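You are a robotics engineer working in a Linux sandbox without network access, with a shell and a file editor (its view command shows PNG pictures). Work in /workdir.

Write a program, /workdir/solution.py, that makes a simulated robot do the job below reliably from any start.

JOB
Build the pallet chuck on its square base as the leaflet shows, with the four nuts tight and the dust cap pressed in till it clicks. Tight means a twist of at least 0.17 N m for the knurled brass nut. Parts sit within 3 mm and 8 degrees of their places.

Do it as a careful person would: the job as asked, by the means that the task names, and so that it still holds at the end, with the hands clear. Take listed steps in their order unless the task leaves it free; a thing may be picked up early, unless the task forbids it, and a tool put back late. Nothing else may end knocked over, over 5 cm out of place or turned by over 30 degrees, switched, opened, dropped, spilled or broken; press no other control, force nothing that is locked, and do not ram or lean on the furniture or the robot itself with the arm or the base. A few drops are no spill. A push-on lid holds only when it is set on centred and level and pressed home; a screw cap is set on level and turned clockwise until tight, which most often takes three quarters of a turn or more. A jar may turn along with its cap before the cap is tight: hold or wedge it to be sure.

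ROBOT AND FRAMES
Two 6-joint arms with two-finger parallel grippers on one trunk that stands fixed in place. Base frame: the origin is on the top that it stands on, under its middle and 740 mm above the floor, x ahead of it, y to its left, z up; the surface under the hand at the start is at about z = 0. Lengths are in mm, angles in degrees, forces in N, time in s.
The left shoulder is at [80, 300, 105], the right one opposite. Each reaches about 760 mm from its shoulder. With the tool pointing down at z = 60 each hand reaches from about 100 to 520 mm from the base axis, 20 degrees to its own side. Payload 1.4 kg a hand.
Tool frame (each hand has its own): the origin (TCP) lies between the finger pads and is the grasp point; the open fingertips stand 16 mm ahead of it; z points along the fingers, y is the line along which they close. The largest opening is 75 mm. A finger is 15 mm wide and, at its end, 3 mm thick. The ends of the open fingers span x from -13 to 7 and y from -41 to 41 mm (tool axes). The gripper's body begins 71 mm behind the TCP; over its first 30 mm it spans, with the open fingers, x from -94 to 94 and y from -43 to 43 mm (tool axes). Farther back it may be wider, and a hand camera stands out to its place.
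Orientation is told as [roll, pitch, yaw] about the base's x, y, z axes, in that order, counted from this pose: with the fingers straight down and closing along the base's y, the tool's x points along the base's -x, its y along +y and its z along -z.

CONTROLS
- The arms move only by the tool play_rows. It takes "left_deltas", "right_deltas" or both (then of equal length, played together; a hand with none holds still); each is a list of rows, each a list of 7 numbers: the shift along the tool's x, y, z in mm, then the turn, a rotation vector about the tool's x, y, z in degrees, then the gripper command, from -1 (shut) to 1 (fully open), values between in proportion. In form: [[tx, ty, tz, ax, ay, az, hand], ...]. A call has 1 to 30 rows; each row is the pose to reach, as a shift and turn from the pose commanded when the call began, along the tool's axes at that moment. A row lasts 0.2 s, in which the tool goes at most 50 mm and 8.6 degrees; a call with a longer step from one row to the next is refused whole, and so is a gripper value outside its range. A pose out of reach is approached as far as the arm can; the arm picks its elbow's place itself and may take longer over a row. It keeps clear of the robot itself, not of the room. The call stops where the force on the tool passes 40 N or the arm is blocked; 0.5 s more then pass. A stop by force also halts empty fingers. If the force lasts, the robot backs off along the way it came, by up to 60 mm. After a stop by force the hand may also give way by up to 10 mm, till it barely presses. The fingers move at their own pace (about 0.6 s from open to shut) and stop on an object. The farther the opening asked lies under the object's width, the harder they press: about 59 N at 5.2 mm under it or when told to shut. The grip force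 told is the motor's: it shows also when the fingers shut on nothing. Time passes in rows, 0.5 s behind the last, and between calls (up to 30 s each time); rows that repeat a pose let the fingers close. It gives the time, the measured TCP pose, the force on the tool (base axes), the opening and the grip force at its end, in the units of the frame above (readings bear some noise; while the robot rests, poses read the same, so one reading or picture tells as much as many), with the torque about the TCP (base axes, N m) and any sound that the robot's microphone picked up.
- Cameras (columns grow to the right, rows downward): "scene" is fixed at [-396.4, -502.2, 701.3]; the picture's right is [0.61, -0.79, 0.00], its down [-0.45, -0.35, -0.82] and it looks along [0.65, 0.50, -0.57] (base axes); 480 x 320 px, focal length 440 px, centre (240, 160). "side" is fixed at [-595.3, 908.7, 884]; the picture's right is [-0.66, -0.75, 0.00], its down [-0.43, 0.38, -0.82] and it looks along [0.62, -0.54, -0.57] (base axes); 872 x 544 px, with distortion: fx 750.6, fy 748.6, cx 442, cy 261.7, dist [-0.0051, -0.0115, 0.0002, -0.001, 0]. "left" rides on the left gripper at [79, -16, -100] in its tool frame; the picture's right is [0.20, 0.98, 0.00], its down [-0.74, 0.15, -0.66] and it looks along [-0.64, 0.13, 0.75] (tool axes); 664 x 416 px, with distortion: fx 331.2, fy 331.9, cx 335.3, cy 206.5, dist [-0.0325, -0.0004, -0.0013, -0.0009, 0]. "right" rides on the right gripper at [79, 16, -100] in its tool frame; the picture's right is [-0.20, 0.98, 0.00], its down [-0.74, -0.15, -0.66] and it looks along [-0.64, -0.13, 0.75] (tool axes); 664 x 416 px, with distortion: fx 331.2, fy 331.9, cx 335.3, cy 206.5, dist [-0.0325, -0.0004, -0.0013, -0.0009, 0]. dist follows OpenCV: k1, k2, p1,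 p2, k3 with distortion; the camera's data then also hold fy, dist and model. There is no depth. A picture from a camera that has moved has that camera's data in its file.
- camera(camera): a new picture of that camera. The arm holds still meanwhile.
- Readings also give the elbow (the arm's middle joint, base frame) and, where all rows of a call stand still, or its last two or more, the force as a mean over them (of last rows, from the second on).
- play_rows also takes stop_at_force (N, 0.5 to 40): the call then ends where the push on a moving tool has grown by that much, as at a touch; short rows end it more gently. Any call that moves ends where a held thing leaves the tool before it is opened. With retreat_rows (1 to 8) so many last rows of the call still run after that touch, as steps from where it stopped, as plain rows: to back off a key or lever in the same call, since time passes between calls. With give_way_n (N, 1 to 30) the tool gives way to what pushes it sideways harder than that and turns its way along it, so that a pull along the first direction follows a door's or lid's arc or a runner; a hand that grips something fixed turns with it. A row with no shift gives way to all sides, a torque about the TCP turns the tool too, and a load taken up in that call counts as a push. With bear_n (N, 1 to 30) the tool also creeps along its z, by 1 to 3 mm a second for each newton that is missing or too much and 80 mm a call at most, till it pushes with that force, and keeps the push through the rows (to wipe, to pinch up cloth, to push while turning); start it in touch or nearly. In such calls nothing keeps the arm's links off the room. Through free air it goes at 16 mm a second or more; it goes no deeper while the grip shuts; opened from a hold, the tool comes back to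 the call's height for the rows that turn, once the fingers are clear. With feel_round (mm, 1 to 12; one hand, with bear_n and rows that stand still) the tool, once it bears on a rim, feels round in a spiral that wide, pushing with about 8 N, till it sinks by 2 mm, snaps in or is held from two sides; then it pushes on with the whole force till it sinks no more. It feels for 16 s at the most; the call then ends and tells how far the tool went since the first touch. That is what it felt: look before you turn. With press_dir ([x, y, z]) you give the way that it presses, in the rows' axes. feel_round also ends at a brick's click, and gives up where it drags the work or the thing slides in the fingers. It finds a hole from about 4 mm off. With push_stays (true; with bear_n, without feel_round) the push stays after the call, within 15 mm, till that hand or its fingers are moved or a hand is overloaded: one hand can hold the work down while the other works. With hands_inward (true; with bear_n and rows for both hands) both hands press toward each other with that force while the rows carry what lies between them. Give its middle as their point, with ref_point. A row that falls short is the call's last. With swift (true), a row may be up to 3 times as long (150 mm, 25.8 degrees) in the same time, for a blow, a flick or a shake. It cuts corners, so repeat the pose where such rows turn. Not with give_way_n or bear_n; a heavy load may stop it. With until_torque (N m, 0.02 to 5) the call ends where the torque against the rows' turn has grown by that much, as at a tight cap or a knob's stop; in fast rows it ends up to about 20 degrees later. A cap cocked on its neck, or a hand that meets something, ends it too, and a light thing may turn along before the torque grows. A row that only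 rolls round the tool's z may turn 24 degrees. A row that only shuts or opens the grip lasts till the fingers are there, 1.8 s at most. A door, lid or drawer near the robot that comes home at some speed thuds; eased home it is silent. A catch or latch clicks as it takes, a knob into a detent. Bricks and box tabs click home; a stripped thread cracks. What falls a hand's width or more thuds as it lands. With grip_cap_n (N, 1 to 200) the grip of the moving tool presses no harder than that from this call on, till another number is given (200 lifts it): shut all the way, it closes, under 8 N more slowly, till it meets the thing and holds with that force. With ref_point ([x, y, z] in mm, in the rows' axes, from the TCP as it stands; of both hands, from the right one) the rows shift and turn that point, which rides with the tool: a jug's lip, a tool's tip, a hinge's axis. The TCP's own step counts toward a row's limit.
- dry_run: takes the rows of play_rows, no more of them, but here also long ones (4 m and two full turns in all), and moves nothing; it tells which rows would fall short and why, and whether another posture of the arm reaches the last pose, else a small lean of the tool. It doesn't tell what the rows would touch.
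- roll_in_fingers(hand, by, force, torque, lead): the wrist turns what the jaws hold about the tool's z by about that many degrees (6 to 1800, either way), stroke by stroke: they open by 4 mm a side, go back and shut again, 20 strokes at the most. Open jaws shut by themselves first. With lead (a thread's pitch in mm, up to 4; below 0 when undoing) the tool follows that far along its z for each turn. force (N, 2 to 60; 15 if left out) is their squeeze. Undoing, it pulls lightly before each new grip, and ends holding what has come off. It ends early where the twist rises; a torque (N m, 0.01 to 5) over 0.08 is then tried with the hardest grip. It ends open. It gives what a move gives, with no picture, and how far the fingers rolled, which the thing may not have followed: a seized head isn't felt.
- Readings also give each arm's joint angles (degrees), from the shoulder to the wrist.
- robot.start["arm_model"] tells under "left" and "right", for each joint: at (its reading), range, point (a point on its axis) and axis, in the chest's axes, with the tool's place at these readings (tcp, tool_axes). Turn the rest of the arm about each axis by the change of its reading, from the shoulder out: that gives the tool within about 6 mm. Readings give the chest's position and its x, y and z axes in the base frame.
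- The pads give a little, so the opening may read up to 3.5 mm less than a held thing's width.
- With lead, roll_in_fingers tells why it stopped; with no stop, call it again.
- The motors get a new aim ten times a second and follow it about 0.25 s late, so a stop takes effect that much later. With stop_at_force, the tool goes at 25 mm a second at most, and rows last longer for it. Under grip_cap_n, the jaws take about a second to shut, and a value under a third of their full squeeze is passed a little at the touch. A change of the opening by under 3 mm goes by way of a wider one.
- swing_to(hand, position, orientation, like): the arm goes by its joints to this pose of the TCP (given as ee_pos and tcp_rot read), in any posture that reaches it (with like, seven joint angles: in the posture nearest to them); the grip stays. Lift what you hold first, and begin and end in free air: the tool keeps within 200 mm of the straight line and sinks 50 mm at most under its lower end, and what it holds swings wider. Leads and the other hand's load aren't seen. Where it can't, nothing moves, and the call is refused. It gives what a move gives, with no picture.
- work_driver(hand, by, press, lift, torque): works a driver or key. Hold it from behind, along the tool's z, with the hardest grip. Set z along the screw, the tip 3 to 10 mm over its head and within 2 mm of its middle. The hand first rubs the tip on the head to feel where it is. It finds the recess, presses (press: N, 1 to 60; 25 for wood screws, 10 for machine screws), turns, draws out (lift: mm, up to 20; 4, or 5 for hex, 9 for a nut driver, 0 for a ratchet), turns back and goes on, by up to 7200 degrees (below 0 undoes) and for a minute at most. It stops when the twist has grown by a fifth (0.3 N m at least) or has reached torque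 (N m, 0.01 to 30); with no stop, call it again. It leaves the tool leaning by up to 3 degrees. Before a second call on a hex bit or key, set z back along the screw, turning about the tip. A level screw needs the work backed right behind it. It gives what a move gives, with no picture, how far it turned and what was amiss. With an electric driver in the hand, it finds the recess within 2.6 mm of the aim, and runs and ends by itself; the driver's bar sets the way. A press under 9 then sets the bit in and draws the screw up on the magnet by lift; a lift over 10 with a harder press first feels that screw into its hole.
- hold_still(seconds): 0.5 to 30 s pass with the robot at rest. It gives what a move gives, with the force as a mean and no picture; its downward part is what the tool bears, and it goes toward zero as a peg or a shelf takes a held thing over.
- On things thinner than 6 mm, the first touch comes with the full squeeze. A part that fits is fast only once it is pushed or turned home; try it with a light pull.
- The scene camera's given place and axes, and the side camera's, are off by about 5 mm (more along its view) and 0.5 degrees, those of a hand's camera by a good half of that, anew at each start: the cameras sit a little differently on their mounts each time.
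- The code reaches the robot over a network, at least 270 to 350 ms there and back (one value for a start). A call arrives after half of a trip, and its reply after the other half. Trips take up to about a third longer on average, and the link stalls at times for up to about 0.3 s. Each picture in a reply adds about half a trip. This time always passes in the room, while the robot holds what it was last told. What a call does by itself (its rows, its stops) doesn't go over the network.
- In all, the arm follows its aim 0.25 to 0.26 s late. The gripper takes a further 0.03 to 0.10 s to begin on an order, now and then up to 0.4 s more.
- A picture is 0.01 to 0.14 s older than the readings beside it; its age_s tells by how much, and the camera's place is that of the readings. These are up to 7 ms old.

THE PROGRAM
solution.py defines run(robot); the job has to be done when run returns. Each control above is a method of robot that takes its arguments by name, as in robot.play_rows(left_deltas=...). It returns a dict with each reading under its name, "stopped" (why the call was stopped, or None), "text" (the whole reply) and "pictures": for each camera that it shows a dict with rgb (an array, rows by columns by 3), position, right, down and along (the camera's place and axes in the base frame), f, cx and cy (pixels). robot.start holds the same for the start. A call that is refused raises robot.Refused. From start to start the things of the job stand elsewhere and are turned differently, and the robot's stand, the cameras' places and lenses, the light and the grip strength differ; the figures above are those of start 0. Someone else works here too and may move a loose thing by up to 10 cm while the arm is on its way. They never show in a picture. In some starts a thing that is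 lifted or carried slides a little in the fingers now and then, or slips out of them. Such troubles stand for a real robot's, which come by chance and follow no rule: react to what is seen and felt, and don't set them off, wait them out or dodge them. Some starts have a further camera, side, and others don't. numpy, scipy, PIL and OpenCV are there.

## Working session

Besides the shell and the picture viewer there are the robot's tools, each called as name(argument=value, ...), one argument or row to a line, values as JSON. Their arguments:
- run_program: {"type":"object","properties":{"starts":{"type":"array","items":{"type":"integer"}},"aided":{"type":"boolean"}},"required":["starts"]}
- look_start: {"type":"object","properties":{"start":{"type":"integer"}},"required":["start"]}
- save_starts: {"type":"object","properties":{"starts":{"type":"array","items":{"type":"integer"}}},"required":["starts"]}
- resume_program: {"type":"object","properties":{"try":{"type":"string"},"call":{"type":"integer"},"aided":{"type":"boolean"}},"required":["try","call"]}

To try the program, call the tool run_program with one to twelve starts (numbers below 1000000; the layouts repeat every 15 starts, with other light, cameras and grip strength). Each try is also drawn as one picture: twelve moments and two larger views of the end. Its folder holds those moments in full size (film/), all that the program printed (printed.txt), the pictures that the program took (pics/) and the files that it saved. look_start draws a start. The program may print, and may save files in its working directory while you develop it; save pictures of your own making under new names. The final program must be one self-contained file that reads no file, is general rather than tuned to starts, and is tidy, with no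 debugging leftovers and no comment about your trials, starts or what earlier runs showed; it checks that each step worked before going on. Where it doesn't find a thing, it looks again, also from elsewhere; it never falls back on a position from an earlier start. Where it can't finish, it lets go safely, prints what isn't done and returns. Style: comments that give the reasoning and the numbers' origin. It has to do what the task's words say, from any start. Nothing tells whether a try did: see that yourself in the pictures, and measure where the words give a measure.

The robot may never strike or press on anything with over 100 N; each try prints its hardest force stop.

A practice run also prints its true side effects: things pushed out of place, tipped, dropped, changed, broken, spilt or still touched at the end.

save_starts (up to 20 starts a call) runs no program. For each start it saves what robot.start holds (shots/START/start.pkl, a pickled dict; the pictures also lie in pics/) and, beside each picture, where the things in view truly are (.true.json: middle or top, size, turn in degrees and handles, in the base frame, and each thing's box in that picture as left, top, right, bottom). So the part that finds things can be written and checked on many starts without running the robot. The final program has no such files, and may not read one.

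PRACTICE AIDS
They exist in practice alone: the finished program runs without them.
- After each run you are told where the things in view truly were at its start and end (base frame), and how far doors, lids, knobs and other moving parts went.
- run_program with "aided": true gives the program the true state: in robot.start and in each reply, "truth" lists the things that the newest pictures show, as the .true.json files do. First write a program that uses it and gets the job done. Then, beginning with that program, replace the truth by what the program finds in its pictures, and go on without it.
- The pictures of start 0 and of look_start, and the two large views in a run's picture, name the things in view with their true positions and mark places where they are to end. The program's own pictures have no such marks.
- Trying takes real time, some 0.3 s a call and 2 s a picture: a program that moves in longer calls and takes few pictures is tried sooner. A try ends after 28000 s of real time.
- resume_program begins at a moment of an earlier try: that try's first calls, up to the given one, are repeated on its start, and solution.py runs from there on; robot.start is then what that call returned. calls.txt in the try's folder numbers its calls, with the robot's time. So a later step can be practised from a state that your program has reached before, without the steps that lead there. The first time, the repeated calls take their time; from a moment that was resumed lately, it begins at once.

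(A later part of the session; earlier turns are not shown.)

run_program(
  starts=[35,36,37,38,39,40,41,42,43,44],
)

```text
start 35: the program ran to its end; ended at 2132 s after 1233 calls; force stops 0; side effects: none; picture: runs/017_start35/film.png
truly, at the start (base frame, mm): square chuck base middle [318.0, 128.0, 41.0], turned 3.0 degrees; yellow die spring middle [259.0, 414.0, 13.0], turned 156.0 degrees; yellow die spring middle [417.0, 130.0, 13.0], turned 34.0 degrees; yellow die spring middle [138.0, 224.0, 13.0], turned 75.0 degrees; yellow die spring middle [367.0, 348.0, 13.0], turned -162.0 degrees; yellow die spring middle [189.0, 333.0, 13.0], turned 20.0 degrees; red seal middle [378.0, 487.0, 14.0], turned -58.0 degrees; chuck barrel middle [386.0, 271.0, 17.0], turned -89.0 degrees; steel piston middle [580.0, 430.0, 13.0], turned 106.0 degrees; brass ball cage middle [162.0, 424.0, 9.0], turned 163.0 degrees; teal chuck cover middle [373.0, -44.0, 13.0], turned -172.0 degrees; steel key block middle [218.0, -122.0, 14.0], turned -137.0 degrees; steel key block middle [539.0, -141.0, 14.0], turned 50.0 degrees; steel key block middle [219.0, 151.0, 14.0], turned 38.0 degrees; steel key block middle [274.0, -221.0, 14.0], turned -137.0 degrees; knurled brass nut middle [308.0, -344.0, 7.0], turned -49.0 degrees
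truly, at the end (base frame, mm): square chuck base middle [318.0, 128.0, 41.0], turned 3.0 degrees; yellow die spring middle [306.0, 153.0, 35.0], turned 98.0 degrees; yellow die spring middle [327.0, 154.0, 35.0], turned 23.0 degrees; yellow die spring middle [329.0, 115.0, 34.0], turned 35.0 degrees; yellow die spring middle [296.0, 133.0, 35.0], turned 157.0 degrees; yellow die spring middle [339.0, 135.0, 34.0], turned -97.0 degrees; red seal middle [317.0, 134.0, 24.0], turned -136.0 degrees; chuck barrel middle [318.0, 134.0, 43.0], turned -100.0 degrees; steel piston middle [318.0, 133.0, 59.0], turned 52.0 degrees; brass ball cage middle [318.0, 134.0, 66.0], turned 46.0 degrees; teal chuck cover middle [317.0, 133.0, 72.0], turned -177.0 degrees; steel key block middle [273.0, 131.0, 77.0], turned 3.0 degrees; steel key block middle [315.0, 178.0, 77.0], turned 93.0 degrees; steel key block middle [363.0, 136.0, 77.0], turned -177.0 degrees; steel key block middle [320.0, 88.0, 77.0], turned -87.0 degrees; knurled brass nut middle [372.0, 85.0, 77.0], turned -26.0 degrees
Trying again: the key block does not go in.
Trying again: the dust cap does not click.
Trying again: the dust cap does not click.
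Trying again: the dust cap does not click.
Trying again: the dust cap does not click.
Trying again: the dust cap does not click.
Trying again: the dust cap does not click.
Trying again: the dust cap does not click.
Trying again: the dust cap does not click.
Giving up: the dust cap does not click.
Not done: dust cap not pressed home.

start 36: the program ran to its end; ended at 933 s after 542 calls; force stops 0; side effects: none; picture: runs/017_start36/film.png
truly, at the start (base frame, mm): square chuck base middle [262.0, 91.0, 41.0], turned 10.0 degrees; yellow die spring middle [295.0, 544.0, 13.0], turned -172.0 degrees; yellow die spring middle [388.0, 140.0, 13.0], turned -101.0 degrees; yellow die spring middle [485.0, 127.0, 13.0], turned 132.0 degrees; yellow die spring middle [455.0, 7.0, 13.0], turned 139.0 degrees; yellow die spring middle [347.0, 290.0, 13.0], turned -7.0 degrees; yellow die spring middle [214.0, 299.0, 13.0], turned 121.0 degrees; red seal middle [199.0, 434.0, 14.0], turned -91.0 degrees; chuck barrel middle [438.0, 309.0, 17.0], turned 154.0 degrees; steel piston middle [507.0, 522.0, 13.0], turned -24.0 degrees; brass ball cage middle [396.0, 510.0, 9.0], turned -75.0 degrees; teal chuck cover middle [325.0, -87.0, 13.0], turned -102.0 degrees; steel key block middle [220.0, -147.0, 14.0], turned 74.0 degrees; steel key block middle [424.0, -75.0, 14.0], turned -91.0 degrees; steel key block middle [131.0, -229.0, 14.0], turned 133.0 degrees; steel key block middle [160.0, -176.0, 14.0], turned 34.0 degrees
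truly, at the end (base frame, mm): square chuck base middle [262.0, 91.0, 41.0], turned 10.0 degrees; yellow die spring middle [239.0, 93.0, 35.0], turned 108.0 degrees; yellow die spring middle [269.0, 118.0, 35.0], turned -90.0 degrees; yellow die spring middle [283.0, 101.0, 35.0], turned 174.0 degrees; yellow die spring middle [276.0, 80.0, 35.0], turned 90.0 degrees; yellow die spring middle [247.0, 114.0, 35.0], turned -41.0 degrees; yellow die spring middle [254.0, 76.0, 35.0], turned 37.0 degrees; red seal middle [261.0, 97.0, 24.0], turned -125.0 degrees; chuck barrel middle [261.0, 97.0, 43.0], turned 114.0 degrees; steel piston middle [261.0, 97.0, 59.0], turned -104.0 degrees; brass ball cage middle [262.0, 97.0, 66.0], turned -148.0 degrees; teal chuck cover middle [261.0, 97.0, 73.0], turned -80.0 degrees; steel key block middle [220.0, -147.0, 14.0], turned 74.0 degrees; steel key block middle [424.0, -75.0, 14.0], turned -91.0 degrees; steel key block middle [131.0, -229.0, 14.0], turned 133.0 degrees; steel key block middle [160.0, -176.0, 14.0], turned 34.0 degrees
Trying again: the left arm stopped: stopped in row 7 (left hand): the held thing left the tool; the commanded pose is now the measured one.
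Trying again: the spring does not go in.
Trying again: the right arm stopped: out of reach.
Trying again: the right arm stopped: out of reach.
Trying again: the right arm stopped: out of reach.
Trying again: the right arm stopped: out of reach.
Trying again: the right arm stopped: out of reach.
Trying again: the right arm stopped: out of reach.
Trying again: the right arm stopped: out of reach.
Trying again: the right arm stopped: out of reach.
Giving up: the right arm stopped: out of reach.
Not done: nut not fitted, key block not fitted, dust cap not fitted.

start 37: the program ran to its end; ended at 1966 s after 1147 calls; force stops 0; side effects: none; picture: runs/017_start37/film.png
truly, at the start (base frame, mm): square chuck base middle [412.0, -245.0, 41.0], turned 13.0 degrees; yellow die spring middle [397.0, 69.0, 13.0], turned 136.0 degrees; yellow die spring middle [457.0, 83.0, 13.0], turned 120.0 degrees; yellow die spring middle [516.0, -22.0, 13.0], turned -162.0 degrees; yellow die spring middle [414.0, -120.0, 13.0], turned 115.0 degrees; yellow die spring middle [290.0, -263.0, 13.0], turned -145.0 degrees; yellow die spring middle [270.0, 83.0, 13.0], turned 7.0 degrees; red seal middle [170.0, 79.0, 14.0], turned -93.0 degrees; chuck barrel middle [416.0, -39.0, 17.0], turned -84.0 degrees; steel piston middle [161.0, -198.0, 13.0], turned -165.0 degrees; brass ball cage middle [41.0, -105.0, 9.0], turned 111.0 degrees; teal chuck cover middle [416.0, -421.0, 13.0], turned -91.0 degrees; steel key block middle [294.0, -623.0, 14.0], turned -14.0 degrees; steel key block middle [226.0, -454.0, 14.0], turned -88.0 degrees; steel key block middle [275.0, -415.0, 14.0], turned 138.0 degrees; steel key block middle [293.0, -479.0, 14.0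], turned -69.0 degrees
truly, at the end (base frame, mm): square chuck base middle [412.0, -245.0, 41.0], turned 13.0 degrees; yellow die spring middle [432.0, -233.0, 35.0], turned 60.0 degrees; yellow die spring middle [426.0, -254.0, 35.0], turned 166.0 degrees; yellow die spring middle [395.0, -222.0, 35.0], turned 99.0 degrees; yellow die spring middle [389.0, -243.0, 35.0], turned -144.0 degrees; yellow die spring middle [404.0, -260.0, 34.0], turned -100.0 degrees; red seal middle [410.0, -238.0, 24.0], turned -160.0 degrees; chuck barrel middle [410.0, -239.0, 43.0], turned -67.0 degrees; steel piston middle [410.0, -239.0, 59.0], turned -162.0 degrees; brass ball cage middle [411.0, -239.0, 66.0], turned -25.0 degrees; teal chuck cover middle [410.0, -239.0, 72.0], turned -77.0 degrees; steel key block middle [400.0, -195.0, 77.0], turned 103.0 degrees; steel key block middle [454.0, -228.0, 77.0], turned 13.0 degrees; steel key block middle [367.0, -249.0, 77.0], turned -167.0 degrees; steel key block middle [421.0, -282.0, 77.0], turned -77.0 degrees; knurled brass nut middle [473.0, -277.0, 77.0], turned -102.0 degrees
Trying again: the spring does not go in.
Trying again: the barrel is not where it was.
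Trying again: the dust cap does not click.
Trying again: the dust cap does not click.
Trying again: the dust cap does not click.
Trying again: the dust cap does not click.
Trying again: the dust cap does not click.
Trying again: the dust cap does not click.
Trying again: the dust cap does not click.
Trying again: the dust cap does not click.
Giving up: the dust cap does not click.
Not done: dust cap not pressed home.

start 38: the program ran to its end; ended at 2165 s after 1242 calls; force stops 0; side effects: none; picture: runs/017_start38/film.png
truly, at the start (base frame, mm): square chuck base middle [380.0, 65.0, 41.0], turned 89.0 degrees; yellow die spring middle [259.0, 21.0, 13.0], turned -49.0 degrees; yellow die spring middle [99.0, 155.0, 13.0], turned 38.0 degrees; yellow die spring middle [184.0, 285.0, 13.0], turned 112.0 degrees; yellow die spring middle [495.0, 58.0, 13.0], turned -76.0 degrees; yellow die spring middle [211.0, 13.0, 13.0], turned -148.0 degrees; yellow die spring middle [181.0, 198.0, 13.0], turned 142.0 degrees; red seal middle [265.0, 407.0, 14.0], turned -105.0 degrees; chuck barrel middle [408.0, 224.0, 17.0], turned -162.0 degrees; steel piston middle [422.0, 352.0, 13.0], turned 12.0 degrees; brass ball cage middle [370.0, 436.0, 9.0], turned 108.0 degrees; teal chuck cover middle [437.0, -91.0, 13.0], turned -92.0 degrees; steel key block middle [347.0, -371.0, 14.0], turned 145.0 degrees; steel key block middle [244.0, -231.0, 14.0], turned 91.0 degrees; steel key block middle [524.0, -228.0, 14.0], turned 178.0 degrees; steel key block middle [115.0, -178.0, 14.0], turned 7.0 degrees
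truly, at the end (base frame, mm): square chuck base middle [380.0, 65.0, 41.0], turned 89.0 degrees; yellow die spring middle [393.0, 76.0, 34.0], turned -20.0 degrees; yellow die spring middle [374.0, 87.0, 35.0], turned 36.0 degrees; yellow die spring middle [392.0, 53.0, 34.0], turned -68.0 degrees; yellow die spring middle [373.0, 42.0, 35.0], turned -121.0 degrees; yellow die spring middle [354.0, 54.0, 35.0], turned -148.0 degrees; yellow die spring middle [354.0, 76.0, 35.0], turned 124.0 degrees; red seal middle [373.0, 65.0, 24.0], turned -169.0 degrees; chuck barrel middle [374.0, 65.0, 43.0], turned -174.0 degrees; steel piston middle [374.0, 65.0, 59.0], turned -26.0 degrees; brass ball cage middle [374.0, 65.0, 66.0], turned 61.0 degrees; teal chuck cover middle [373.0, 64.0, 72.0], turned -2.0 degrees; steel key block middle [372.0, 19.0, 77.0], turned -92.0 degrees; steel key block middle [418.0, 63.0, 77.0], turned 178.0 degrees; steel key block middle [328.0, 66.0, 77.0], turned 178.0 degrees; steel key block middle [375.0, 109.0, 77.0], turned -92.0 degrees
Trying again: the barrel is not where it was.
Trying again: the cover does not go in.
Trying again: the left arm stopped: stopped in row 8 (left hand): the held thing left the tool; the commanded pose is now the measured one.
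Trying again: the key block is not where it was.
Trying again: the key block is not where it was.
Trying again: the dust cap does not click.
Trying again: the dust cap does not click.
Trying again: the dust cap does not click.
Trying again: the dust cap does not click.
Trying again: the dust cap does not click.
Trying again: the dust cap does not click.
Trying again: the dust cap does not click.
Trying again: the dust cap does not click.
Giving up: the dust cap does not click.
Not done: dust cap not pressed home.

start 39: the program ran to its end; ended at 1092 s after 603 calls; force stops 0; side effects: none; picture: runs/017_start39/film.png
truly, at the start (base frame, mm): square chuck base middle [335.0, -156.0, 41.0], turned -89.0 degrees; yellow die spring middle [193.0, -39.0, 13.0], turned 33.0 degrees; yellow die spring middle [187.0, 65.0, 13.0], turned -178.0 degrees; yellow die spring middle [210.0, -230.0, 13.0], turned -169.0 degrees; yellow die spring middle [137.0, -94.0, 13.0], turned 169.0 degrees; yellow die spring middle [173.0, 0.0, 13.0], turned 39.0 degrees; yellow die spring middle [205.0, 263.0, 13.0], turned 40.0 degrees; red seal middle [288.0, 163.0, 14.0], turned -72.0 degrees; chuck barrel middle [399.0, 6.0, 17.0], turned -135.0 degrees; steel piston middle [458.0, 177.0, 13.0], turned 4.0 degrees; brass ball cage middle [66.0, 101.0, 9.0], turned -4.0 degrees; teal chuck cover middle [427.0, -317.0, 13.0], turned -92.0 degrees; steel key block middle [91.0, -571.0, 14.0], turned 149.0 degrees; steel key block middle [289.0, -435.0, 14.0], turned 49.0 degrees; steel key block middle [295.0, -288.0, 14.0], turned -20.0 degrees; steel key block middle [171.0, -464.0, 14.0], turned -49.0 degrees
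truly, at the end (base frame, mm): square chuck base middle [335.0, -156.0, 41.0], turned -89.0 degrees; yellow die spring middle [342.0, -178.0, 35.0], turned 17.0 degrees; yellow die spring middle [323.0, -167.0, 35.0], turned -139.0 degrees; yellow die spring middle [323.0, -145.0, 35.0], turned 123.0 degrees; yellow die spring middle [342.0, -134.0, 35.0], turned 8.0 degrees; yellow die spring middle [361.0, -145.0, 35.0], turned -48.0 degrees; red seal middle [342.0, -156.0, 24.0], turned 161.0 degrees; chuck barrel middle [342.0, -156.0, 43.0], turned -163.0 degrees; steel piston middle [342.0, -156.0, 59.0], turned -31.0 degrees; brass ball cage middle [342.0, -156.0, 66.0], turned 15.0 degrees; teal chuck cover middle [382.0, -283.0, 24.0], turned -92.0 degrees; steel key block middle [91.0, -571.0, 14.0], turned 149.0 degrees; steel key block middle [289.0, -435.0, 14.0], turned 49.0 degrees; steel key block middle [295.0, -288.0, 14.0], turned -20.0 degrees; steel key block middle [171.0, -464.0, 14.0], turned -49.0 degrees; knurled brass nut middle [477.0, -184.0, 7.0], turned 26.0 degrees
Trying again: the right arm stopped: stopped in row 7 (right hand): the held thing left the tool; the commanded pose is now the measured one.
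Trying again: the cover is not where it was.
Giving up: a cover is nowhere to be seen.
Not done: cover not fitted, nut not fitted, key block not fitted, dust cap not fitted.

start 40: the program ran to its end; ended at 1840 s after 1096 calls; force stops 0; side effects: none; picture: runs/017_start40/film.png
truly, at the start (base frame, mm): square chuck base middle [372.0, 151.0, 41.0], turned -94.0 degrees; yellow die spring middle [529.0, 417.0, 13.0], turned -1.0 degrees; yellow die spring middle [173.0, 356.0, 13.0], turned 146.0 degrees; yellow die spring middle [302.0, -28.0, 13.0], turned -92.0 degrees; yellow die spring middle [488.0, 163.0, 13.0], turned -144.0 degrees; yellow die spring middle [342.0, 266.0, 13.0], turned 16.0 degrees; yellow die spring middle [481.0, 239.0, 13.0], turned 161.0 degrees; red seal middle [297.0, 509.0, 14.0], turned -122.0 degrees; chuck barrel middle [179.0, 148.0, 17.0], turned 36.0 degrees; steel piston middle [443.0, 317.0, 13.0], turned 4.0 degrees; brass ball cage middle [521.0, 480.0, 9.0], turned -64.0 degrees; teal chuck cover middle [421.0, -19.0, 13.0], turned -178.0 degrees; steel key block middle [215.0, -107.0, 14.0], turned 31.0 degrees; steel key block middle [478.0, -184.0, 14.0], turned 163.0 degrees; steel key block middle [241.0, -199.0, 14.0], turned -91.0 degrees; steel key block middle [196.0, -256.0, 14.0], turned -57.0 degrees
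truly, at the end (base frame, mm): square chuck base middle [372.0, 151.0, 41.0], turned -94.0 degrees; yellow die spring middle [397.0, 138.0, 35.0], turned 80.0 degrees; yellow die spring middle [358.0, 140.0, 35.0], turned -49.0 degrees; yellow die spring middle [376.0, 128.0, 35.0], turned -87.0 degrees; yellow die spring middle [360.0, 163.0, 35.0], turned 2.0 degrees; yellow die spring middle [379.0, 173.0, 35.0], turned 37.0 degrees; red seal middle [378.0, 151.0, 24.0], turned 160.0 degrees; chuck barrel middle [378.0, 151.0, 43.0], turned 61.0 degrees; steel piston middle [378.0, 150.0, 59.0], turned -21.0 degrees; brass ball cage middle [378.0, 150.0, 66.0], turned -140.0 degrees; teal chuck cover middle [378.0, 150.0, 72.0], turned 176.0 degrees; steel key block middle [333.0, 153.0, 77.0], turned 176.0 degrees; steel key block middle [381.0, 195.0, 77.0], turned -94.0 degrees; steel key block middle [375.0, 105.0, 77.0], turned -94.0 degrees; steel key block middle [423.0, 147.0, 77.0], turned -4.0 degrees; knurled brass nut middle [433.0, 199.0, 77.0], turned 154.0 degrees
Trying again: the key block does not show in its place.
Trying again: the dust cap does not click.
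Trying again: the dust cap does not click.
Trying again: the dust cap does not click.
Trying again: the dust cap does not click.
Trying again: the dust cap does not click.
Trying again: the dust cap does not click.
Trying again: the dust cap does not click.
Trying again: the dust cap does not click.
Giving up: the dust cap does not click.
Not done: dust cap not pressed home.

start 41: the program ran to its end; ended at 847 s after 513 calls; force stops 0; side effects: none; picture: runs/017_start41/film.png
truly, at the start (base frame, mm): square chuck base middle [372.0, -168.0, 41.0], turned 179.0 degrees; yellow die spring middle [472.0, -62.0, 13.0], turned 14.0 degrees; yellow die spring middle [407.0, -37.0, 13.0], turned 175.0 degrees; yellow die spring middle [132.0, -54.0, 13.0], turned 104.0 degrees; yellow die spring middle [256.0, -135.0, 13.0], turned -116.0 degrees; yellow die spring middle [56.0, 64.0, 13.0], turned 107.0 degrees; red seal middle [266.0, 215.0, 14.0], turned -104.0 degrees; chuck barrel middle [176.0, -180.0, 17.0], turned -6.0 degrees; steel piston middle [424.0, 26.0, 13.0], turned -166.0 degrees; brass ball cage middle [514.0, 175.0, 9.0], turned 122.0 degrees; teal chuck cover middle [441.0, -334.0, 13.0], turned -88.0 degrees; steel key block middle [473.0, -604.0, 14.0], turned -76.0 degrees; steel key block middle [146.0, -275.0, 14.0], turned -99.0 degrees; steel key block middle [159.0, -377.0, 14.0], turned 177.0 degrees; steel key block middle [518.0, -506.0, 14.0], turned -98.0 degrees; knurled brass nut middle [336.0, -346.0, 7.0], turned 62.0 degrees
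truly, at the end (base frame, mm): square chuck base middle [373.0, -168.0, 41.0], turned 179.0 degrees; yellow die spring middle [383.0, -194.0, 35.0], turned -62.0 degrees; yellow die spring middle [361.0, -156.0, 35.0], turned 159.0 degrees; yellow die spring middle [350.0, -175.0, 35.0], turned 60.0 degrees; yellow die spring middle [361.0, -194.0, 35.0], turned -139.0 degrees; yellow die spring middle [383.0, -156.0, 35.0], turned 106.0 degrees; red seal middle [373.0, -175.0, 24.0], turned 131.0 degrees; chuck barrel middle [373.0, -175.0, 43.0], turned 20.0 degrees; steel piston middle [373.0, -175.0, 59.0], turned 100.0 degrees; brass ball cage middle [373.0, -175.0, 66.0], turned 6.0 degrees; teal chuck cover middle [373.0, -175.0, 73.0], turned -91.0 degrees; steel key block middle [473.0, -604.0, 14.0], turned -76.0 degrees; steel key block middle [146.0, -275.0, 14.0], turned -99.0 degrees; steel key block middle [159.0, -377.0, 14.0], turned 177.0 degrees; steel key block middle [518.0, -506.0, 14.0], turned -98.0 degrees; knurled brass nut middle [321.0, -122.0, 83.0], turned 120.0 degrees
Trying again: the spring does not go in.
Trying again: the right arm stopped: out of reach.
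Trying again: the right arm stopped: out of reach.
Trying again: the right arm stopped: out of reach.
Trying again: the right arm stopped: out of reach.
Trying again: the right arm stopped: out of reach.
Trying again: the right arm stopped: out of reach.
Trying again: the right arm stopped: out of reach.
Trying again: the right arm stopped: out of reach.
Giving up: the right arm stopped: out of reach.
Trying again: the right arm stopped: out of reach.
Trying again: the right arm stopped: out of reach.
Trying again: the right arm stopped: out of reach.
Trying again: the right arm stopped: out of reach.
Trying again: the right arm stopped: out of reach.
Trying again: the right arm stopped: out of reach.
Trying again: the right arm stopped: out of reach.
Trying again: the right arm stopped: out of reach.
Not done: nut not fitted, key block not fitted, dust cap not fitted, hands not clear (the right arm stopped: out of reach).

start 42: the program ran to its end; ended at 2227 s after 1237 calls; force stops 1, the hardest at 40 N; side effects: bp stem1 was pushed out of place; bp stem1 is still touched; picture: runs/017_start42/film.png
truly, at the start (base frame, mm): square chuck base middle [204.0, 113.0, 41.0], turned -88.0 degrees; yellow die spring middle [390.0, 454.0, 13.0], turned 144.0 degrees; yellow die spring middle [102.0, 49.0, 13.0], turned 76.0 degrees; yellow die spring middle [311.0, 53.0, 13.0], turned -82.0 degrees; yellow die spring middle [73.0, -62.0, 13.0], turned -57.0 degrees; red seal middle [217.0, 454.0, 14.0], turned -83.0 degrees; chuck barrel middle [348.0, 259.0, 17.0], turned -109.0 degrees; steel piston middle [343.0, 390.0, 13.0], turned -91.0 degrees; brass ball cage middle [332.0, 140.0, 9.0], turned 44.0 degrees; teal chuck cover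 middle [319.0, -84.0, 13.0], turned -91.0 degrees; steel key block middle [239.0, -352.0, 14.0], turned 147.0 degrees; steel key block middle [218.0, -25.0, 14.0], turned -31.0 degrees; steel key block middle [398.0, -310.0, 14.0], turned -153.0 degrees; knurled brass nut middle [97.0, 137.0, 7.0], turned -21.0 degrees; knurled brass nut middle [170.0, -37.0, 7.0], turned 46.0 degrees; knurled brass nut middle [121.0, -65.0, 7.0], turned -73.0 degrees
truly, at the end (base frame, mm): square chuck base middle [204.0, 113.0, 41.0], turned -88.0 degrees; yellow die spring middle [192.0, 101.0, 35.0], turned 125.0 degrees; yellow die spring middle [191.0, 123.0, 34.0], turned 92.0 degrees; yellow die spring middle [210.0, 135.0, 34.0], turned -80.0 degrees; yellow die spring middle [212.0, 91.0, 35.0], turned -41.0 degrees; red seal middle [211.0, 113.0, 24.0], turned -175.0 degrees; chuck barrel middle [210.0, 113.0, 43.0], turned -141.0 degrees; steel piston middle [211.0, 114.0, 59.0], turned 141.0 degrees; brass ball cage middle [210.0, 114.0, 66.0], turned 26.0 degrees; teal chuck cover middle [210.0, 113.0, 72.0], turned -88.0 degrees; steel key block middle [272.0, -292.0, 6.0], turned 173.0 degrees; steel key block middle [212.0, 68.0, 77.0], turned -88.0 degrees; steel key block middle [165.0, 111.0, 77.0], turned -178.0 degrees; steel key block middle [209.0, 158.0, 77.0], turned -88.0 degrees; knurled brass nut middle [157.0, 163.0, 77.0], turned 55.0 degrees; knurled brass nut middle [261.0, 167.0, 77.0], turned 51.0 degrees
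Trying again: the spring does not go in.
Trying again: the left arm stopped: stopped in row 4 (left hand): the force on the tool passed its limit at 40 N (the readings are from after the stop); the commanded pose is now the measured one.
Trying again: the spring does not go in.
Trying again: the left arm has no clear way.
Trying again: the barrel is not where it was.
Trying again: the left arm stopped: stopped in row 10 (left hand): the held thing left the tool; the commanded pose is now the measured one.
Trying again: the nut is not where it was.
Trying again: the right arm stopped: stopped in row 10 (right hand): the held thing left the tool; the commanded pose is now the measured one.
Trying again: the fingers missed the key block.
Trying again: the fingers missed the key block.
Trying again: the key block is not where it was.
Giving up: a key block is nowhere to be seen.
Not done: key block not fitted, dust cap not fitted.

start 43: the program ran to its end; ended at 1957 s after 1149 calls; force stops 0; side effects: none; picture: runs/017_start43/film.png
truly, at the start (base frame, mm): square chuck base middle [327.0, 11.0, 41.0], turned -85.0 degrees; yellow die spring middle [217.0, -49.0, 13.0], turned -166.0 degrees; yellow die spring middle [282.0, -173.0, 13.0], turned -56.0 degrees; yellow die spring middle [173.0, 60.0, 13.0], turned 109.0 degrees; yellow die spring middle [510.0, 387.0, 13.0], turned 2.0 degrees; yellow die spring middle [175.0, 139.0, 13.0], turned 91.0 degrees; yellow die spring middle [495.0, 104.0, 13.0], turned 66.0 degrees; red seal middle [234.0, 309.0, 14.0], turned -87.0 degrees; chuck barrel middle [401.0, 162.0, 17.0], turned 175.0 degrees; steel piston middle [253.0, 440.0, 13.0], turned 171.0 degrees; brass ball cage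 middle [510.0, 269.0, 9.0], turned -163.0 degrees; teal chuck cover middle [403.0, -165.0, 13.0], turned -54.0 degrees; steel key block middle [610.0, -361.0, 14.0], turned -25.0 degrees; steel key block middle [435.0, -428.0, 14.0], turned -79.0 degrees; steel key block middle [568.0, -242.0, 14.0], turned -134.0 degrees; knurled brass nut middle [284.0, -346.0, 7.0], turned 88.0 degrees
truly, at the end (base frame, mm): square chuck base middle [327.0, 11.0, 41.0], turned -85.0 degrees; yellow die spring middle [354.0, 2.0, 35.0], turned 140.0 degrees; yellow die spring middle [332.0, 34.0, 35.0], turned 128.0 degrees; yellow die spring middle [352.0, 24.0, 35.0], turned -24.0 degrees; yellow die spring middle [314.0, 22.0, 35.0], turned 96.0 degrees; yellow die spring middle [316.0, 0.0, 35.0], turned 55.0 degrees; red seal middle [333.0, 12.0, 24.0], turned 165.0 degrees; chuck barrel middle [334.0, 12.0, 43.0], turned 161.0 degrees; steel piston middle [334.0, 12.0, 59.0], turned 144.0 degrees; brass ball cage middle [334.0, 12.0, 66.0], turned 159.0 degrees; teal chuck cover middle [334.0, 12.0, 73.0], turned 4.0 degrees; steel key block middle [379.0, 15.0, 77.0], turned 4.0 degrees; steel key block middle [331.0, 57.0, 78.0], turned -86.0 degrees; steel key block middle [289.0, 9.0, 78.0], turned 4.0 degrees; steel key block middle [337.0, -33.0, 77.0], turned -86.0 degrees; knurled brass nut middle [390.0, -36.0, 77.0], turned 26.0 degrees
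Trying again: the left arm stopped: stopped in row 9 (left hand): the held thing left the tool; the commanded pose is now the measured one.
Trying again: the dust cap does not click.
Trying again: the dust cap does not click.
Trying again: the dust cap does not click.
Trying again: the dust cap does not click.
Trying again: the dust cap does not click.
Trying again: the dust cap does not click.
Trying again: the dust cap does not click.
Trying again: the dust cap does not click.
Giving up: the dust cap does not click.
Not done: dust cap not pressed home.

start 44: the program ran to its end; ended at 2163 s after 1218 calls; force stops 0; side effects: pc plug is still touched; picture: runs/017_start44/film.png
truly, at the start (base frame, mm): square chuck base middle [341.0, -56.0, 41.0], turned -88.0 degrees; yellow die spring middle [169.0, 126.0, 13.0], turned -2.0 degrees; yellow die spring middle [484.0, -59.0, 13.0], turned -76.0 degrees; yellow die spring middle [150.0, 47.0, 13.0], turned -27.0 degrees; yellow die spring middle [182.0, -118.0, 13.0], turned -151.0 degrees; yellow die spring middle [157.0, -67.0, 13.0], turned 23.0 degrees; yellow die spring middle [211.0, -19.0, 13.0], turned 55.0 degrees; red seal middle [216.0, 297.0, 14.0], turned -94.0 degrees; chuck barrel middle [410.0, 103.0, 17.0], turned -61.0 degrees; steel piston middle [431.0, 297.0, 13.0], turned -84.0 degrees; brass ball cage middle [448.0, 399.0, 9.0], turned 108.0 degrees; teal chuck cover middle [387.0, -230.0, 13.0], turned -102.0 degrees; steel key block middle [559.0, -460.0, 14.0], turned 80.0 degrees; steel key block middle [133.0, -345.0, 14.0], turned 83.0 degrees; steel key block middle [234.0, -364.0, 14.0], turned -59.0 degrees; steel key block middle [378.0, -486.0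, 14.0], turned 69.0 degrees
truly, at the end (base frame, mm): square chuck base middle [341.0, -56.0, 41.0], turned -88.0 degrees; yellow die spring middle [347.0, -33.0, 35.0], turned -1.0 degrees; yellow die spring middle [367.0, -66.0, 34.0], turned -54.0 degrees; yellow die spring middle [329.0, -67.0, 35.0], turned -163.0 degrees; yellow die spring middle [348.0, -78.0, 34.0], turned 13.0 degrees; yellow die spring middle [328.0, -45.0, 35.0], turned 13.0 degrees; red seal middle [347.0, -55.0, 24.0], turned 178.0 degrees; chuck barrel middle [348.0, -56.0, 43.0], turned -73.0 degrees; steel piston middle [348.0, -56.0, 59.0], turned -122.0 degrees; brass ball cage middle [348.0, -56.0, 66.0], turned 30.0 degrees; teal chuck cover middle [348.0, -55.0, 73.0], turned 2.0 degrees; steel key block middle [347.0, -10.0, 78.0], turned 92.0 degrees; steel key block middle [393.0, -54.0, 77.0], turned 2.0 degrees; steel key block middle [303.0, -57.0, 78.0], turned 2.0 degrees; steel key block middle [349.0, -100.0, 77.0], turned -88.0 degrees; knurled brass nut middle [298.0, -109.0, 77.0], turned 101.0 degrees
Trying again: the cover does not go in.
Trying again: the key block does not go in.
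Trying again: the dust cap does not click.
,
                                 grip_cap_n=self.force, swift=swift)
  File "solution.py", line 1765, in call
    if time.time() - _T0 > LIMIT: raise _Abort('GUARD: real time is up')
                                  ^^^^^^^^^^^^^^^^^^^^^^^^^^^^^^^^^^^^^^
<run_path>._Abort: GUARD: real time is up
```

```bash
cd /workdir; awk 'NR%8==1' tmp/mon.txt | tr '\n' ';'; echo; for s in 35 37 43; do grep -a 'ENV' runs/017_start$s/log.txt; grep -a CHECKPOINT runs/017_start$s/log.txt | awk '{printf "%s:%s/%s ", $1,$4,$8} END{print $10}'; done; for s in 35 37; do echo == $s; awk '/PLAN dust cap/{p=1} p' runs/017_start$s/log.txt | head -42 | cut -c1-150 | grep -v 'base\|held'; done; grep -ah '!!' runs/017_start*/log.txt | cut -d' ' -f2- | sed 's/[0-9.]\+/N/g' | cut -c1-260 | sort | uniq -c | sort -rn | head -20
```

```text
03:12:02 3630 2.13;03:20:03 2201 4.48;03:28:03 2180 0.72;03:36:03 2194 0.33;03:44:03 2615 0.02;03:52:03 2612 0.14;04:00:03 2604 0.44;04:08:03 2628 0.09;04:16:04 2894 0.07;04:24:04 3183 0.05;
0 ENV {'OPENBLAS_NUM_THREADS': '1', 'OMP_NUM_THREADS': '1'} 1
54:310/56 82:374/58 106:427/61 129:477/64 156:527/66 182:571/68 211:629/69 286:809/71 317:853/73 350:926/78 377:990/79 413:1091/81 434:1150/84 457:1211/86 482:1263/88 510:1317/89 543:1509/91 585:1815/92 634:2136/94 686:2478/96 705:2571/97 714:2601/97 725:2639/98 750:2729/99 773:2782/100 809:2860/102 839:2974/103 951:3324/107 978:3387/109 1230:4339/115 194
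0 ENV {'OPENBLAS_NUM_THREADS': '1', 'OMP_NUM_THREADS': '1'} 1
54:373/68 81:455/70 106:505/72 132:557/74 154:605/77 249:845/81 276:893/82 303:954/83 342:1039/86 366:1095/88 396:1179/89 427:1259/91 457:1312/93 483:1365/95 507:1424/97 535:1508/98 566:1699/99 610:2011/101 657:2275/103 701:2625/104 728:2760/105 739:2798/106 750:2835/106 767:2903/107 796:2992/108 821:3045/110 849:3110/111 869:3153/112 899:3217/114 1145:4143/119 200
0 ENV {'OPENBLAS_NUM_THREADS': '1', 'OMP_NUM_THREADS': '1'} 1
54:338/62 77:403/64 106:461/67 131:517/70 161:568/72 188:619/74 215:688/76 242:745/77 267:794/78 316:868/81 347:922/82 378:992/84 403:1048/87 427:1104/89 454:1175/91 479:1238/92 505:1352/94 567:1813/96 615:2085/98 667:2473/100 701:2681/101 712:2722/102 730:2806/102 742:2860/103 765:2922/104 810:3082/106 832:3134/107 863:3224/108 889:3285/110 1147:4433/116 197
== 35
951 PLAN dust cap 6.17 6.17 True left [ 192.3 -229.6] 24.00 22
953 pick 0.76 1.00 [ 0.8 1.9 -0.4 -0. -0.1 -0. ]
956 pick 0.73 1.00 [-1.4 -0.4 0.2 -0.1 -0.1 0. ]
962 grip [-0.1 -0.2 1. -0. -0.1 -0. ] lag[ 1.8 1.7 -3. ] F[-0. -1. 1.] w20.7
971 above 87.92 [-0.1 -0.2] lag[ 0.9 2.7 -1.8] F[ 2. 1. -1.] w20.7
972 down 86.47 [ 1.6 -0.3] lag[2.3 1.8 0.8] F[-0. -0. 0.] w20.7
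973 down 83.46 [ 0.2 -0.5] lag[2.3 1.3 1.7] F[-1. 0. 2.] w20.7
974 down 80.27 [-0.8 -1.2] lag[1.1 1.3 2.2] F[-1. -0. 2.] w20.7
978 done 0.78 1.00 [ 0.1 0.2 2.8 -0.5 -0.6 -0. ]
978 CHECKPOINT real 3387 sim 1754 cpu 109 MB 194
983 press 6 [-0.1 -0.1 -0.5 0.3 -0.7 -0.1] lag[0.2 0.1 6.4] F[ 2. -2. 7.] w20.5
984 press 9 [-0.1 -0. -0.4 0.3 -0.7 -0.1] lag[0.4 0.3 9.3] F[ 1. -2. 7.] w20.5
985 press 12 [ 0.1 0.2 -0.3 0.3 -1.2 -0.2] lag[ 0.3 0.5 12.2] F[ 3. -3. 8.] w20.5
986   !! play_rows ["left joints allow a turn about the tool's z of: [120.0, -120.0]", 'heard: snap']
986 press 15 [-0.3 -0.3 0.8 0.4 -1.1 -0.1] lag[ 0.1 -0.6 14.1] F[ 2. -2. 8.] w20.5
987 press 18 [-0.1 -0.2 0.9 0.4 -1.7 -0.2] lag[ 0.2 -0.2 16.9] F[ 4. -3. 12.] w20.5
988 press 21 [-0.1 -0.3 1.1 0.4 -1.9 -0.2] lag[ 0. -0.5 19.7] F[ 1. -1. 13.] w20.5
989 press 24 [ 0.1 -0.1 1.5 0.4 -2.1 -0.2] lag[ 0.2 0.2 22.2] F[ 1. -2. 15.] w20.5
990 press 27 [ 0.3 -0.1 1.6 0.5 -2.4 -0.2] lag[ 0.2 0.3 25.1] F[ 2. -3. 15.] w20.5
991 press 30 [ 0.3 -0.1 1.7 0.5 -2.7 -0.3] lag[ 0.1 0.1 28. ] F[ 2. -2. 17.] w20.5
992 press 33 [ 0.4 -0.1 1.8 0.5 -3. -0.3] lag[-0. 0.1 30.8] F[ 2. -2. 19.] w20.5
993 press 36 [ 0.4 -0.2 1.8 0.5 -3.1 -0.3] lag[-0.1 0. 33.8] F[ 2. -2. 21.] w20.5
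994 press 39 [ 0.4 -0.3 1.7 0.5 -3.3 -0.3] lag[-0.3 -0.3 36.9] F[ 2. -2. 22.] w20.5
995 press 42 [ 0.4 -0.1 1.9 0.5 -3.6 -0.3] lag[ 0. 0.2 39.7] F[ 2. -2. 24.] w20.5
996 press 45 [ 1. -0.1 2.4 0.6 -3.8 -0.3] lag[-0.3 0.5 42.1] F[ 0. -1. 25.] w20.5
997 press 48 [ 1.2 0. 2.7 0.6 -3.8 -0.3] lag[-0.4 0.8 44.8] F[-0. -1. 26.] w20.5
998 press 51 [ 2. 0. 3.7 0.5 -3.7 -0.3] lag[-1.2 1.1 46.8] F[-0. -1. 28.] w20.5
999 press 54 [ 2. -0.2 4.6 0.6 -3.8 -0.3] lag[-1.5 0.6 48.9] F[ 1. -0. 29.] w20.5
1000 press 57 [ 2. -0.1 6.5 0.5 -3.6 -0.4] lag[-1.3 0.9 50. ] F[ 0. -0. 29.] w20.5
1001 press 60 [ 2. -0. 6.8 0.6 -4. -0.4] lag[-1.2 1. 52.7] F[ 0. -1. 31.] w20.5
1004 TROUBLE the dust cap does not click [-31.8 13.5 -0.9 -16.1 0. 0.6]
1010 press 6 [ 0.6 -0.1 -0.5 -0.5 0. 0.1] lag[0.2 0.9 6.5] F[ 3. -2. 6.] w20.4
1011 press 9 [ 0.6 -0. -0.3 -0.6 0. 0.1] lag[0.1 0.7 9.3] F[ 0. -1. 6.] w20.4
1012 press 12 [ 1. 0.1 -0.2 -0.8 -0.3 0.2] lag[ 0.4 1.3 12.2] F[ 2. -4. 9.] w20.4
== 37
869 PLAN dust cap 1.42 1.42 True right [ 125.6 -659.9] 0.00 22
872 pick 0.71 0.96 [ 0.4 -0.8 -0.1 -0. 0. 0. ]
874 pick 0.71 0.92 [-0. -0. -0.1 -0.1 0. -0. ]
879 grip [ 0.1 0.2 1.4 -0.1 0.2 -0.1] lag[-1.1 0.2 -1.1] F[-0. -0. 2.] w20.4
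892 above 87.82 [-0.2 -1.2] lag[ 2.1 -1.4 -2. ] F[ 2. 0. -1.] w20.4
893 down 85.94 [-0.3 0.5] lag[ 1.8 -0.9 0.1] F[0. 0. 1.] w20.4
894 down 81.86 [-0.6 0.6] lag[ 1.2 -0.8 -0. ] F[ 2. 1. -0.] w20.4
895 down 80.07 [-0.3 0.4] lag[ 0.8 -1.4 1.1] F[ 2. -0. 3.] w20.4
899 done 0.70 0.87 [-0.5 0.1 3.5 -0.7 -0.5 -0. ]
899 CHECKPOINT real 3217 sim 1624 cpu 114 MB 200
903   !! play_rows ["right joints allow a turn about the tool's z of: [120.0, -120.0]", 'heard: snap']
904 press 6 [-0.1 -0.2 0.3 0. -0.6 0.1] lag[0.2 0.1 5.8] F[4. 1. 4.] w20.3
905 press 9 [-0.2 -0.1 0.6 0. -0.9 0. ] lag[ 0.4 -0.1 8.6] F[5. 1. 6.] w20.3
906 press 12 [-0.2 -0.1 0.8 0. -0.9 -0. ] lag[ 0.5 -0.4 11.4] F[5. 0. 8.] w20.3
907 press 15 [-0.1 0. 0.9 -0. -1.5 0.1] lag[ 0.3 0.1 14.3] F[ 4. 1. 10.] w20.3
908 press 18 [ 0.1 0.1 1. -0. -1.8 0. ] lag[ 0.3 0. 17.3] F[ 0. -0. 9.] w20.3
909 press 21 [ 0.1 0.1 1.1 -0. -2. 0. ] lag[ 0.3 0.1 20.2] F[ 4. 0. 13.] w20.3
910 press 24 [ 0.2 0.1 1.4 -0. -2.2 -0. ] lag[ 0.2 0.3 23. ] F[ 4. 1. 14.] w20.3
911 press 27 [ 0.2 0.2 1.6 -0.1 -2.5 -0.1] lag[ 0.2 0.1 25.8] F[ 3. 0. 15.] w20.3
912 press 30 [ 0. -0.3 1.9 0. -2.7 -0.1] lag[ 0.7 -0.9 28.5] F[ 4. 0. 17.] w20.3
913 press 33 [ 0.2 -0.2 2. 0. -3. -0. ] lag[ 0.6 -0.9 31.5] F[ 5. 2. 17.] w20.3
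914 press 36 [ 0.2 -0.3 2.2 0. -3.2 -0. ] lag[ 0.6 -1. 34.3] F[ 5. 1. 18.] w20.3
915 press 39 [ 0.3 -0.3 2.4 0. -3.7 -0.1] lag[ 0.6 -0.8 37.2] F[ 2. -0. 19.] w20.3
916 press 42 [ 0.4 -0.2 2.7 0. -3.7 -0.1] lag[ 0.4 -0.4 39.9] F[ 1. -0. 21.] w20.3
917 press 45 [ 0.6 -0.2 2.8 -0. -4.1 -0.2] lag[ 0.3 -0.6 42.9] F[ 1. 0. 22.] w20.3
918 press 48 [ 0.7 -0.1 3.2 -0. -4.5 -0.1] lag[ 0.2 -0.1 45.5] F[-1. 0. 20.] w20.3
919 press 51 [ 0.6 -0.1 3.2 -0. -4.6 -0.1] lag[ 0.3 0.1 48.5] F[ 0. -1. 23.] w20.3
920 press 54 [ 1.7 -0.1 4.3 -0. -4.5 -0.1] lag[-0.7 -0.4 50.4] F[ 3. 1. 26.] w20.3
921 press 57 [ 2.1 -0. 4.8 -0. -4.6 -0.1] lag[-1.1 -0.4 52.9] F[ 2. 1. 26.] w20.3
922 press 60 [ 1.9 -0. 5.3 -0. -4.6 -0.1] lag[-0.8 -0.4 55.3] F[-1. -0. 27.] w20.3
925 TROUBLE the dust cap does not click [ 10.3 21. -12.4 -16.7 0.2 4.5]
932 press 6 [-0.6 0.4 -0.4 -0.5 -0.4 0.2] lag[ 1. -0.8 6.5] F[5. 1. 6.] w20.7
933 press 9 [-0.7 0.6 -0. -0.5 -0.4 0.3] lag[0.9 0.6 9.1] F[5. 0. 8.] w20.7
934 press 12 [-0.6 0.5 0.1 -0.6 -0.5 0.4] lag[ 0.9 0.2 12. ] F[ 6. 0. 10.] w20.7
    512   !! play_rows ["left joints allow a turn about the tool's z of: [N, -N]", 'stops so far: N, the hardest at N N']
    190   !! play_rows ["right joints allow a turn about the tool's z of: [N, -N]", 'stops so far: N, the hardest at N N']
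     74   !! play_rows ["left joints allow a turn about the tool's z of: [N, N]", 'stops so far: N, the hardest at N N']
     25   !! play_rows ["right hand out of reach, approached as far as the arm can: row N (row N: the arm would meet the robot's body; short by N mm and N degrees)", "right joints allow a turn about the tool's z of: [N, -N]"]
      5   !! play_rows ["left joints allow a turn about the tool's z of: [N, -N]", 'heard: snap']
      3   !! swing_to ['stops so far: N, the hardest at N N']
      3   !! play_rows ["right joints allow a turn about the tool's z of: [N, -N]", 'heard: snap']
      3   !! play_rows ["left joints allow a turn about the tool's z of: [N, -N]", 'stopped in row N (left hand): the held thing left the tool; the commanded pose is now the measured one']
      2   !! play_rows ["right hand out of reach, approached as far as the arm can: row N (row N: the arm would meet the robot's body; short by N mm and N degrees)", "right joints allow a turn about the tool's z of: [N, N]"]
      1   !! play_rows ["right joints allow a turn about the tool's z of: [N, -N]", 'stops so far: N, the hardest at N N', 'stopped in row N (right hand): the held thing left the tool; the commanded pose is now the measured one']
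      1   !! play_rows ["right joints allow a turn about the tool's z of: [N, -N]", 'stopped in row N (right hand): the held thing left the tool; the commanded pose is now the measured one']
      1   !! play_rows ["right joints allow a turn about the tool's z of: [N, -N]", 'heard: pop']
      1   !! play_rows ["left joints allow a turn about the tool's z of: [N, -N]", 'stops so far: N, the hardest at N N', 'stopped in row N (left hand): the held thing left the tool; the commanded pose is now the measured one']
      1   !! play_rows ["left joints allow a turn about the tool's z of: [N, -N]", 'stops so far: N, the hardest at N N', 'stopped in row N (left hand): the force on the tool passed its limit at N N (the readings are from after the stop); the commanded pose is now the
      1   !! play_rows ["left joints allow a turn about the tool's z of: [N, -N]", 'heard: pop']
```

```bash
cd /workdir && for s in 35 37 38 40 43 44; do echo == $s $(grep -a 'PLAN dust' runs/017_start$s/log.txt | cut -d' ' -f1) $(awk '/PLAN dust cap/{p=1} p' runs/017_start$s/log.txt | grep -a done); grep -a -B1 -A1 'heard' runs/017_start$s/log.txt | sed 's/play_rows.*heard/heard/' | cut -c1-130; done; for s in 35 37; do echo == $s; grep -a 'STROKE\| nut \|twist\|stroke' runs/017_start$s/log.txt | grep -av PLAN | awk '$2=="STROKE"{printf "\n%s %s %s %s: ",$1,$3,$4,$5} $2=="nut"{printf "z%s ",$5} $2=="stroke"||$2=="twist"{s=$0; sub(/^[^[]*\[ */,"",s); sub(/ *\].*/,"",s); split(s,a," "); printf "%s%d ", ($2=="twist"?"T":"s"),a[3]}'; echo; done
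```

```text
== 35 951 978 done 0.78 1.00 [ 0.1 0.2 2.8 -0.5 -0.6 -0. ]
985 press 12 [ 0.1 0.2 -0.3 0.3 -1.2 -0.2] lag[ 0.3 0.5 12.2] F[ 3. -3. 8.] w20.5
986   !! heard: snap']
986 press 15 [-0.3 -0.3 0.8 0.4 -1.1 -0.1] lag[ 0.1 -0.6 14.1] F[ 2. -2. 8.] w20.5
--
1173 base 0.61 0.73 [ 0.8 -1. -0.1 0. 0. 0. ]
1177   !! heard: pop']
1178 press 6 [-0.1 0.5 -1. 0. -0.7 -0.1] lag[-0.5 -0.1 7. ] F[1. 1. 3.] w20.3
--
1180 press 12 [ 0.2 0.4 -0.6 0.1 -1. 0. ] lag[-0.6 -0.2 12.6] F[0. 1. 5.] w20.3
1181   !! heard: snap']
1181 press 15 [ 0.6 0.4 -0.2 0.1 -1.2 -0. ] lag[-0.2 -0.7 15.1] F[-2. -1. 3.] w20.3
== 37 869 899 done 0.70 0.87 [-0.5 0.1 3.5 -0.7 -0.5 -0. ]
901 base 0.62 0.74 [ 0.3 0.1 0.4 -0.1 -0. -0.1]
903   !! heard: snap']
904 press 6 [-0.1 -0.2 0.3 0. -0.6 0.1] lag[0.2 0.1 5.8] F[4. 1. 4.] w20.3
== 38 965 990 done 0.79 0.94 [ 0.1 0.1 3. -0.5 -0.6 0. ]
1001 press 21 [ 1.4 -0.4 1.9 0.2 -1.6 -0.1] lag[-1.1 0.2 19.2] F[ 1. -0. 10.] w20.6
1002   !! heard: snap']
1002 press 24 [ 1.7 -0.4 2.4 0.3 -2. -0.1] lag[-1.2 0.3 21.8] F[ 0. -0. 8.] w20.6
== 40 825 849 done 0.77 0.96 [ 0.1 0.1 2.8 -0.5 -1.1 0. ]
858 press 18 [-0. 0.5 2.8 0.3 -1.2 -0.2] lag[ 0.2 0.2 15.4] F[ 2. 0. 11.] w20.8
859   !! heard: snap']
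859 press 21 [-0.1 0.4 3.4 0.4 -1.7 -0.3] lag[ 0.4 0.4 17.9] F[ 5. -3. 10.] w20.8
== 43 863 889 done 0.75 0.87 [-0.3 0.6 3.2 -1.1 -0.2 -0. ]
900 press 18 [ 0.7 -0.6 2.1 0.3 -1.3 -0.1] lag[-1. -0.4 15.8] F[ 1. -1. 10.] w20.6
901   !! heard: snap']
901 press 21 [ 0.8 -0.8 2.6 0.4 -1.4 -0.1] lag[-0.7 -0. 18.3] F[ 1. -1. 9.] w20.6
--
1036 base 0.72 0.72 [-0.3 -1.5 -0.3 0. -0.1 -0.2]
1039   !! heard: pop']
1040 press 6 [-0.2 -0.8 1.9 -0.5 0.4 0.3] lag[-0.8 0.4 4.1] F[ 0. -0. 2.] w20.4
--
1042 press 12 [-0.1 -0.9 2.2 -0.7 0.5 0.2] lag[-0.7 0.7 9.8] F[ 1. -2. 7.] w20.4
1043   !! heard: snap']
1043 press 15 [-0.2 -1.2 2.4 -0.8 0.6 0.2] lag[-1. 0.9 12.6] F[ 2. -4. 8.] w20.4
== 44 1155 1183 done 0.70 0.94 [ 0.1 -0.4 3.1 -0. -0.2 -0. ] undone = job.build()
1193 press 21 [ 0.2 0.4 0.9 -0.2 -2.2 0.1] lag[-0.1 -0.1 19.2] F[ 2. 1. 12.] w20.6
1194   !! heard: snap']
1194 press 24 [ 0.6 0.7 1.5 -0.2 -2.2 0.1] lag[-0.7 0.2 21.6] F[ 2. 2. 12.] w20.6
== 35

510 left 20 0.00: z76.62 s-2 T3 T6 T8 T2 s6 s6 z74.87 s5 s2 s3 z72.64 s-7 s1 z71.72 s-5 z71.00 
543 left 20 0.00: z77.26 s6 T6 T9 T5 T8 s3 s8 z75.36 s0 s-2 s7 z73.29 s-7 s7 s6 z71.41 s6 z71.08 s3 z71.12 T22 T23 T39 
585 left 20 8.00: z77.10 s-4 T2 T4 T8 T8 s3 s5 z75.25 s7 s10 s6 z73.35 s7 s-9 s3 z71.44 s12 z71.09 s5 z70.87 T22 T28 T27 T29 s11 z71.10 T24 T38 
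634 left 21 0.00: z76.54 s0 T3 T7 T7 T6 s5 s1 z74.61 s-1 s5 s-7 z72.73 s5 s-4 z71.38 s2 z70.88 T11 T15 T14 T17 s16 z70.66 T9 T26 T26 T28 s17 z70.76 T25 T45 
686 left 20 0.00: z71.18 T2 T7 T4 T3 s14 z70.77 T24 T29 T41 
705 left 20 0.00: z71.36 T31 T46 
714 left 20 8.00: z71.16 T12 T25 T32 T41 
725 left 21 0.00: z70.81 T31 T25 T24 T30 s11 z70.75 T25 T26 T26 T25 s14 z70.72 T40 
== 37

535 right 19 8.00: z76.15 s6 T-1 T6 T6 T0 s6 s5 z74.43 s-7 s10 s5 z72.66 s8 s7 z71.51 s-7 z70.94 
566 right 21 0.00: z76.90 s7 T8 T5 T3 T2 s8 s7 z74.81 s9 s6 s11 z72.72 s6 s3 z71.36 s11 z70.59 T0 T6 T5 T14 s9 z70.86 T34 
610 right 19 8.00: z76.80 s10 T-5 T0 T4 T0 s5 s0 z75.03 s9 s12 s9 z73.19 s6 s6 s-6 z71.41 s17 z70.88 T13 T16 T18 T14 s17 z70.83 T12 T28 T31 
657 right 21 0.00: z76.30 s9 T9 T6 T3 T5 s4 s12 z74.33 s7 s9 s5 z72.23 s9 z71.47 s0 z70.90 T11 T4 T4 T5 s11 z70.31 T17 T19 T24 T42 
701 right 19 8.00: z71.00 T3 T3 T-4 T8 s27 z70.52 T28 T19 T19 T24 s17 z70.41 T14 T24 T26 T36 
728 right 21 0.00: z70.87 T21 T30 T35 
739 right 19 8.00: z70.94 T16 T21 T21 T31 
750 right 21 0.00: z70.34 T9 T14 T21 T14 s22 z70.40 T25 T40 
```

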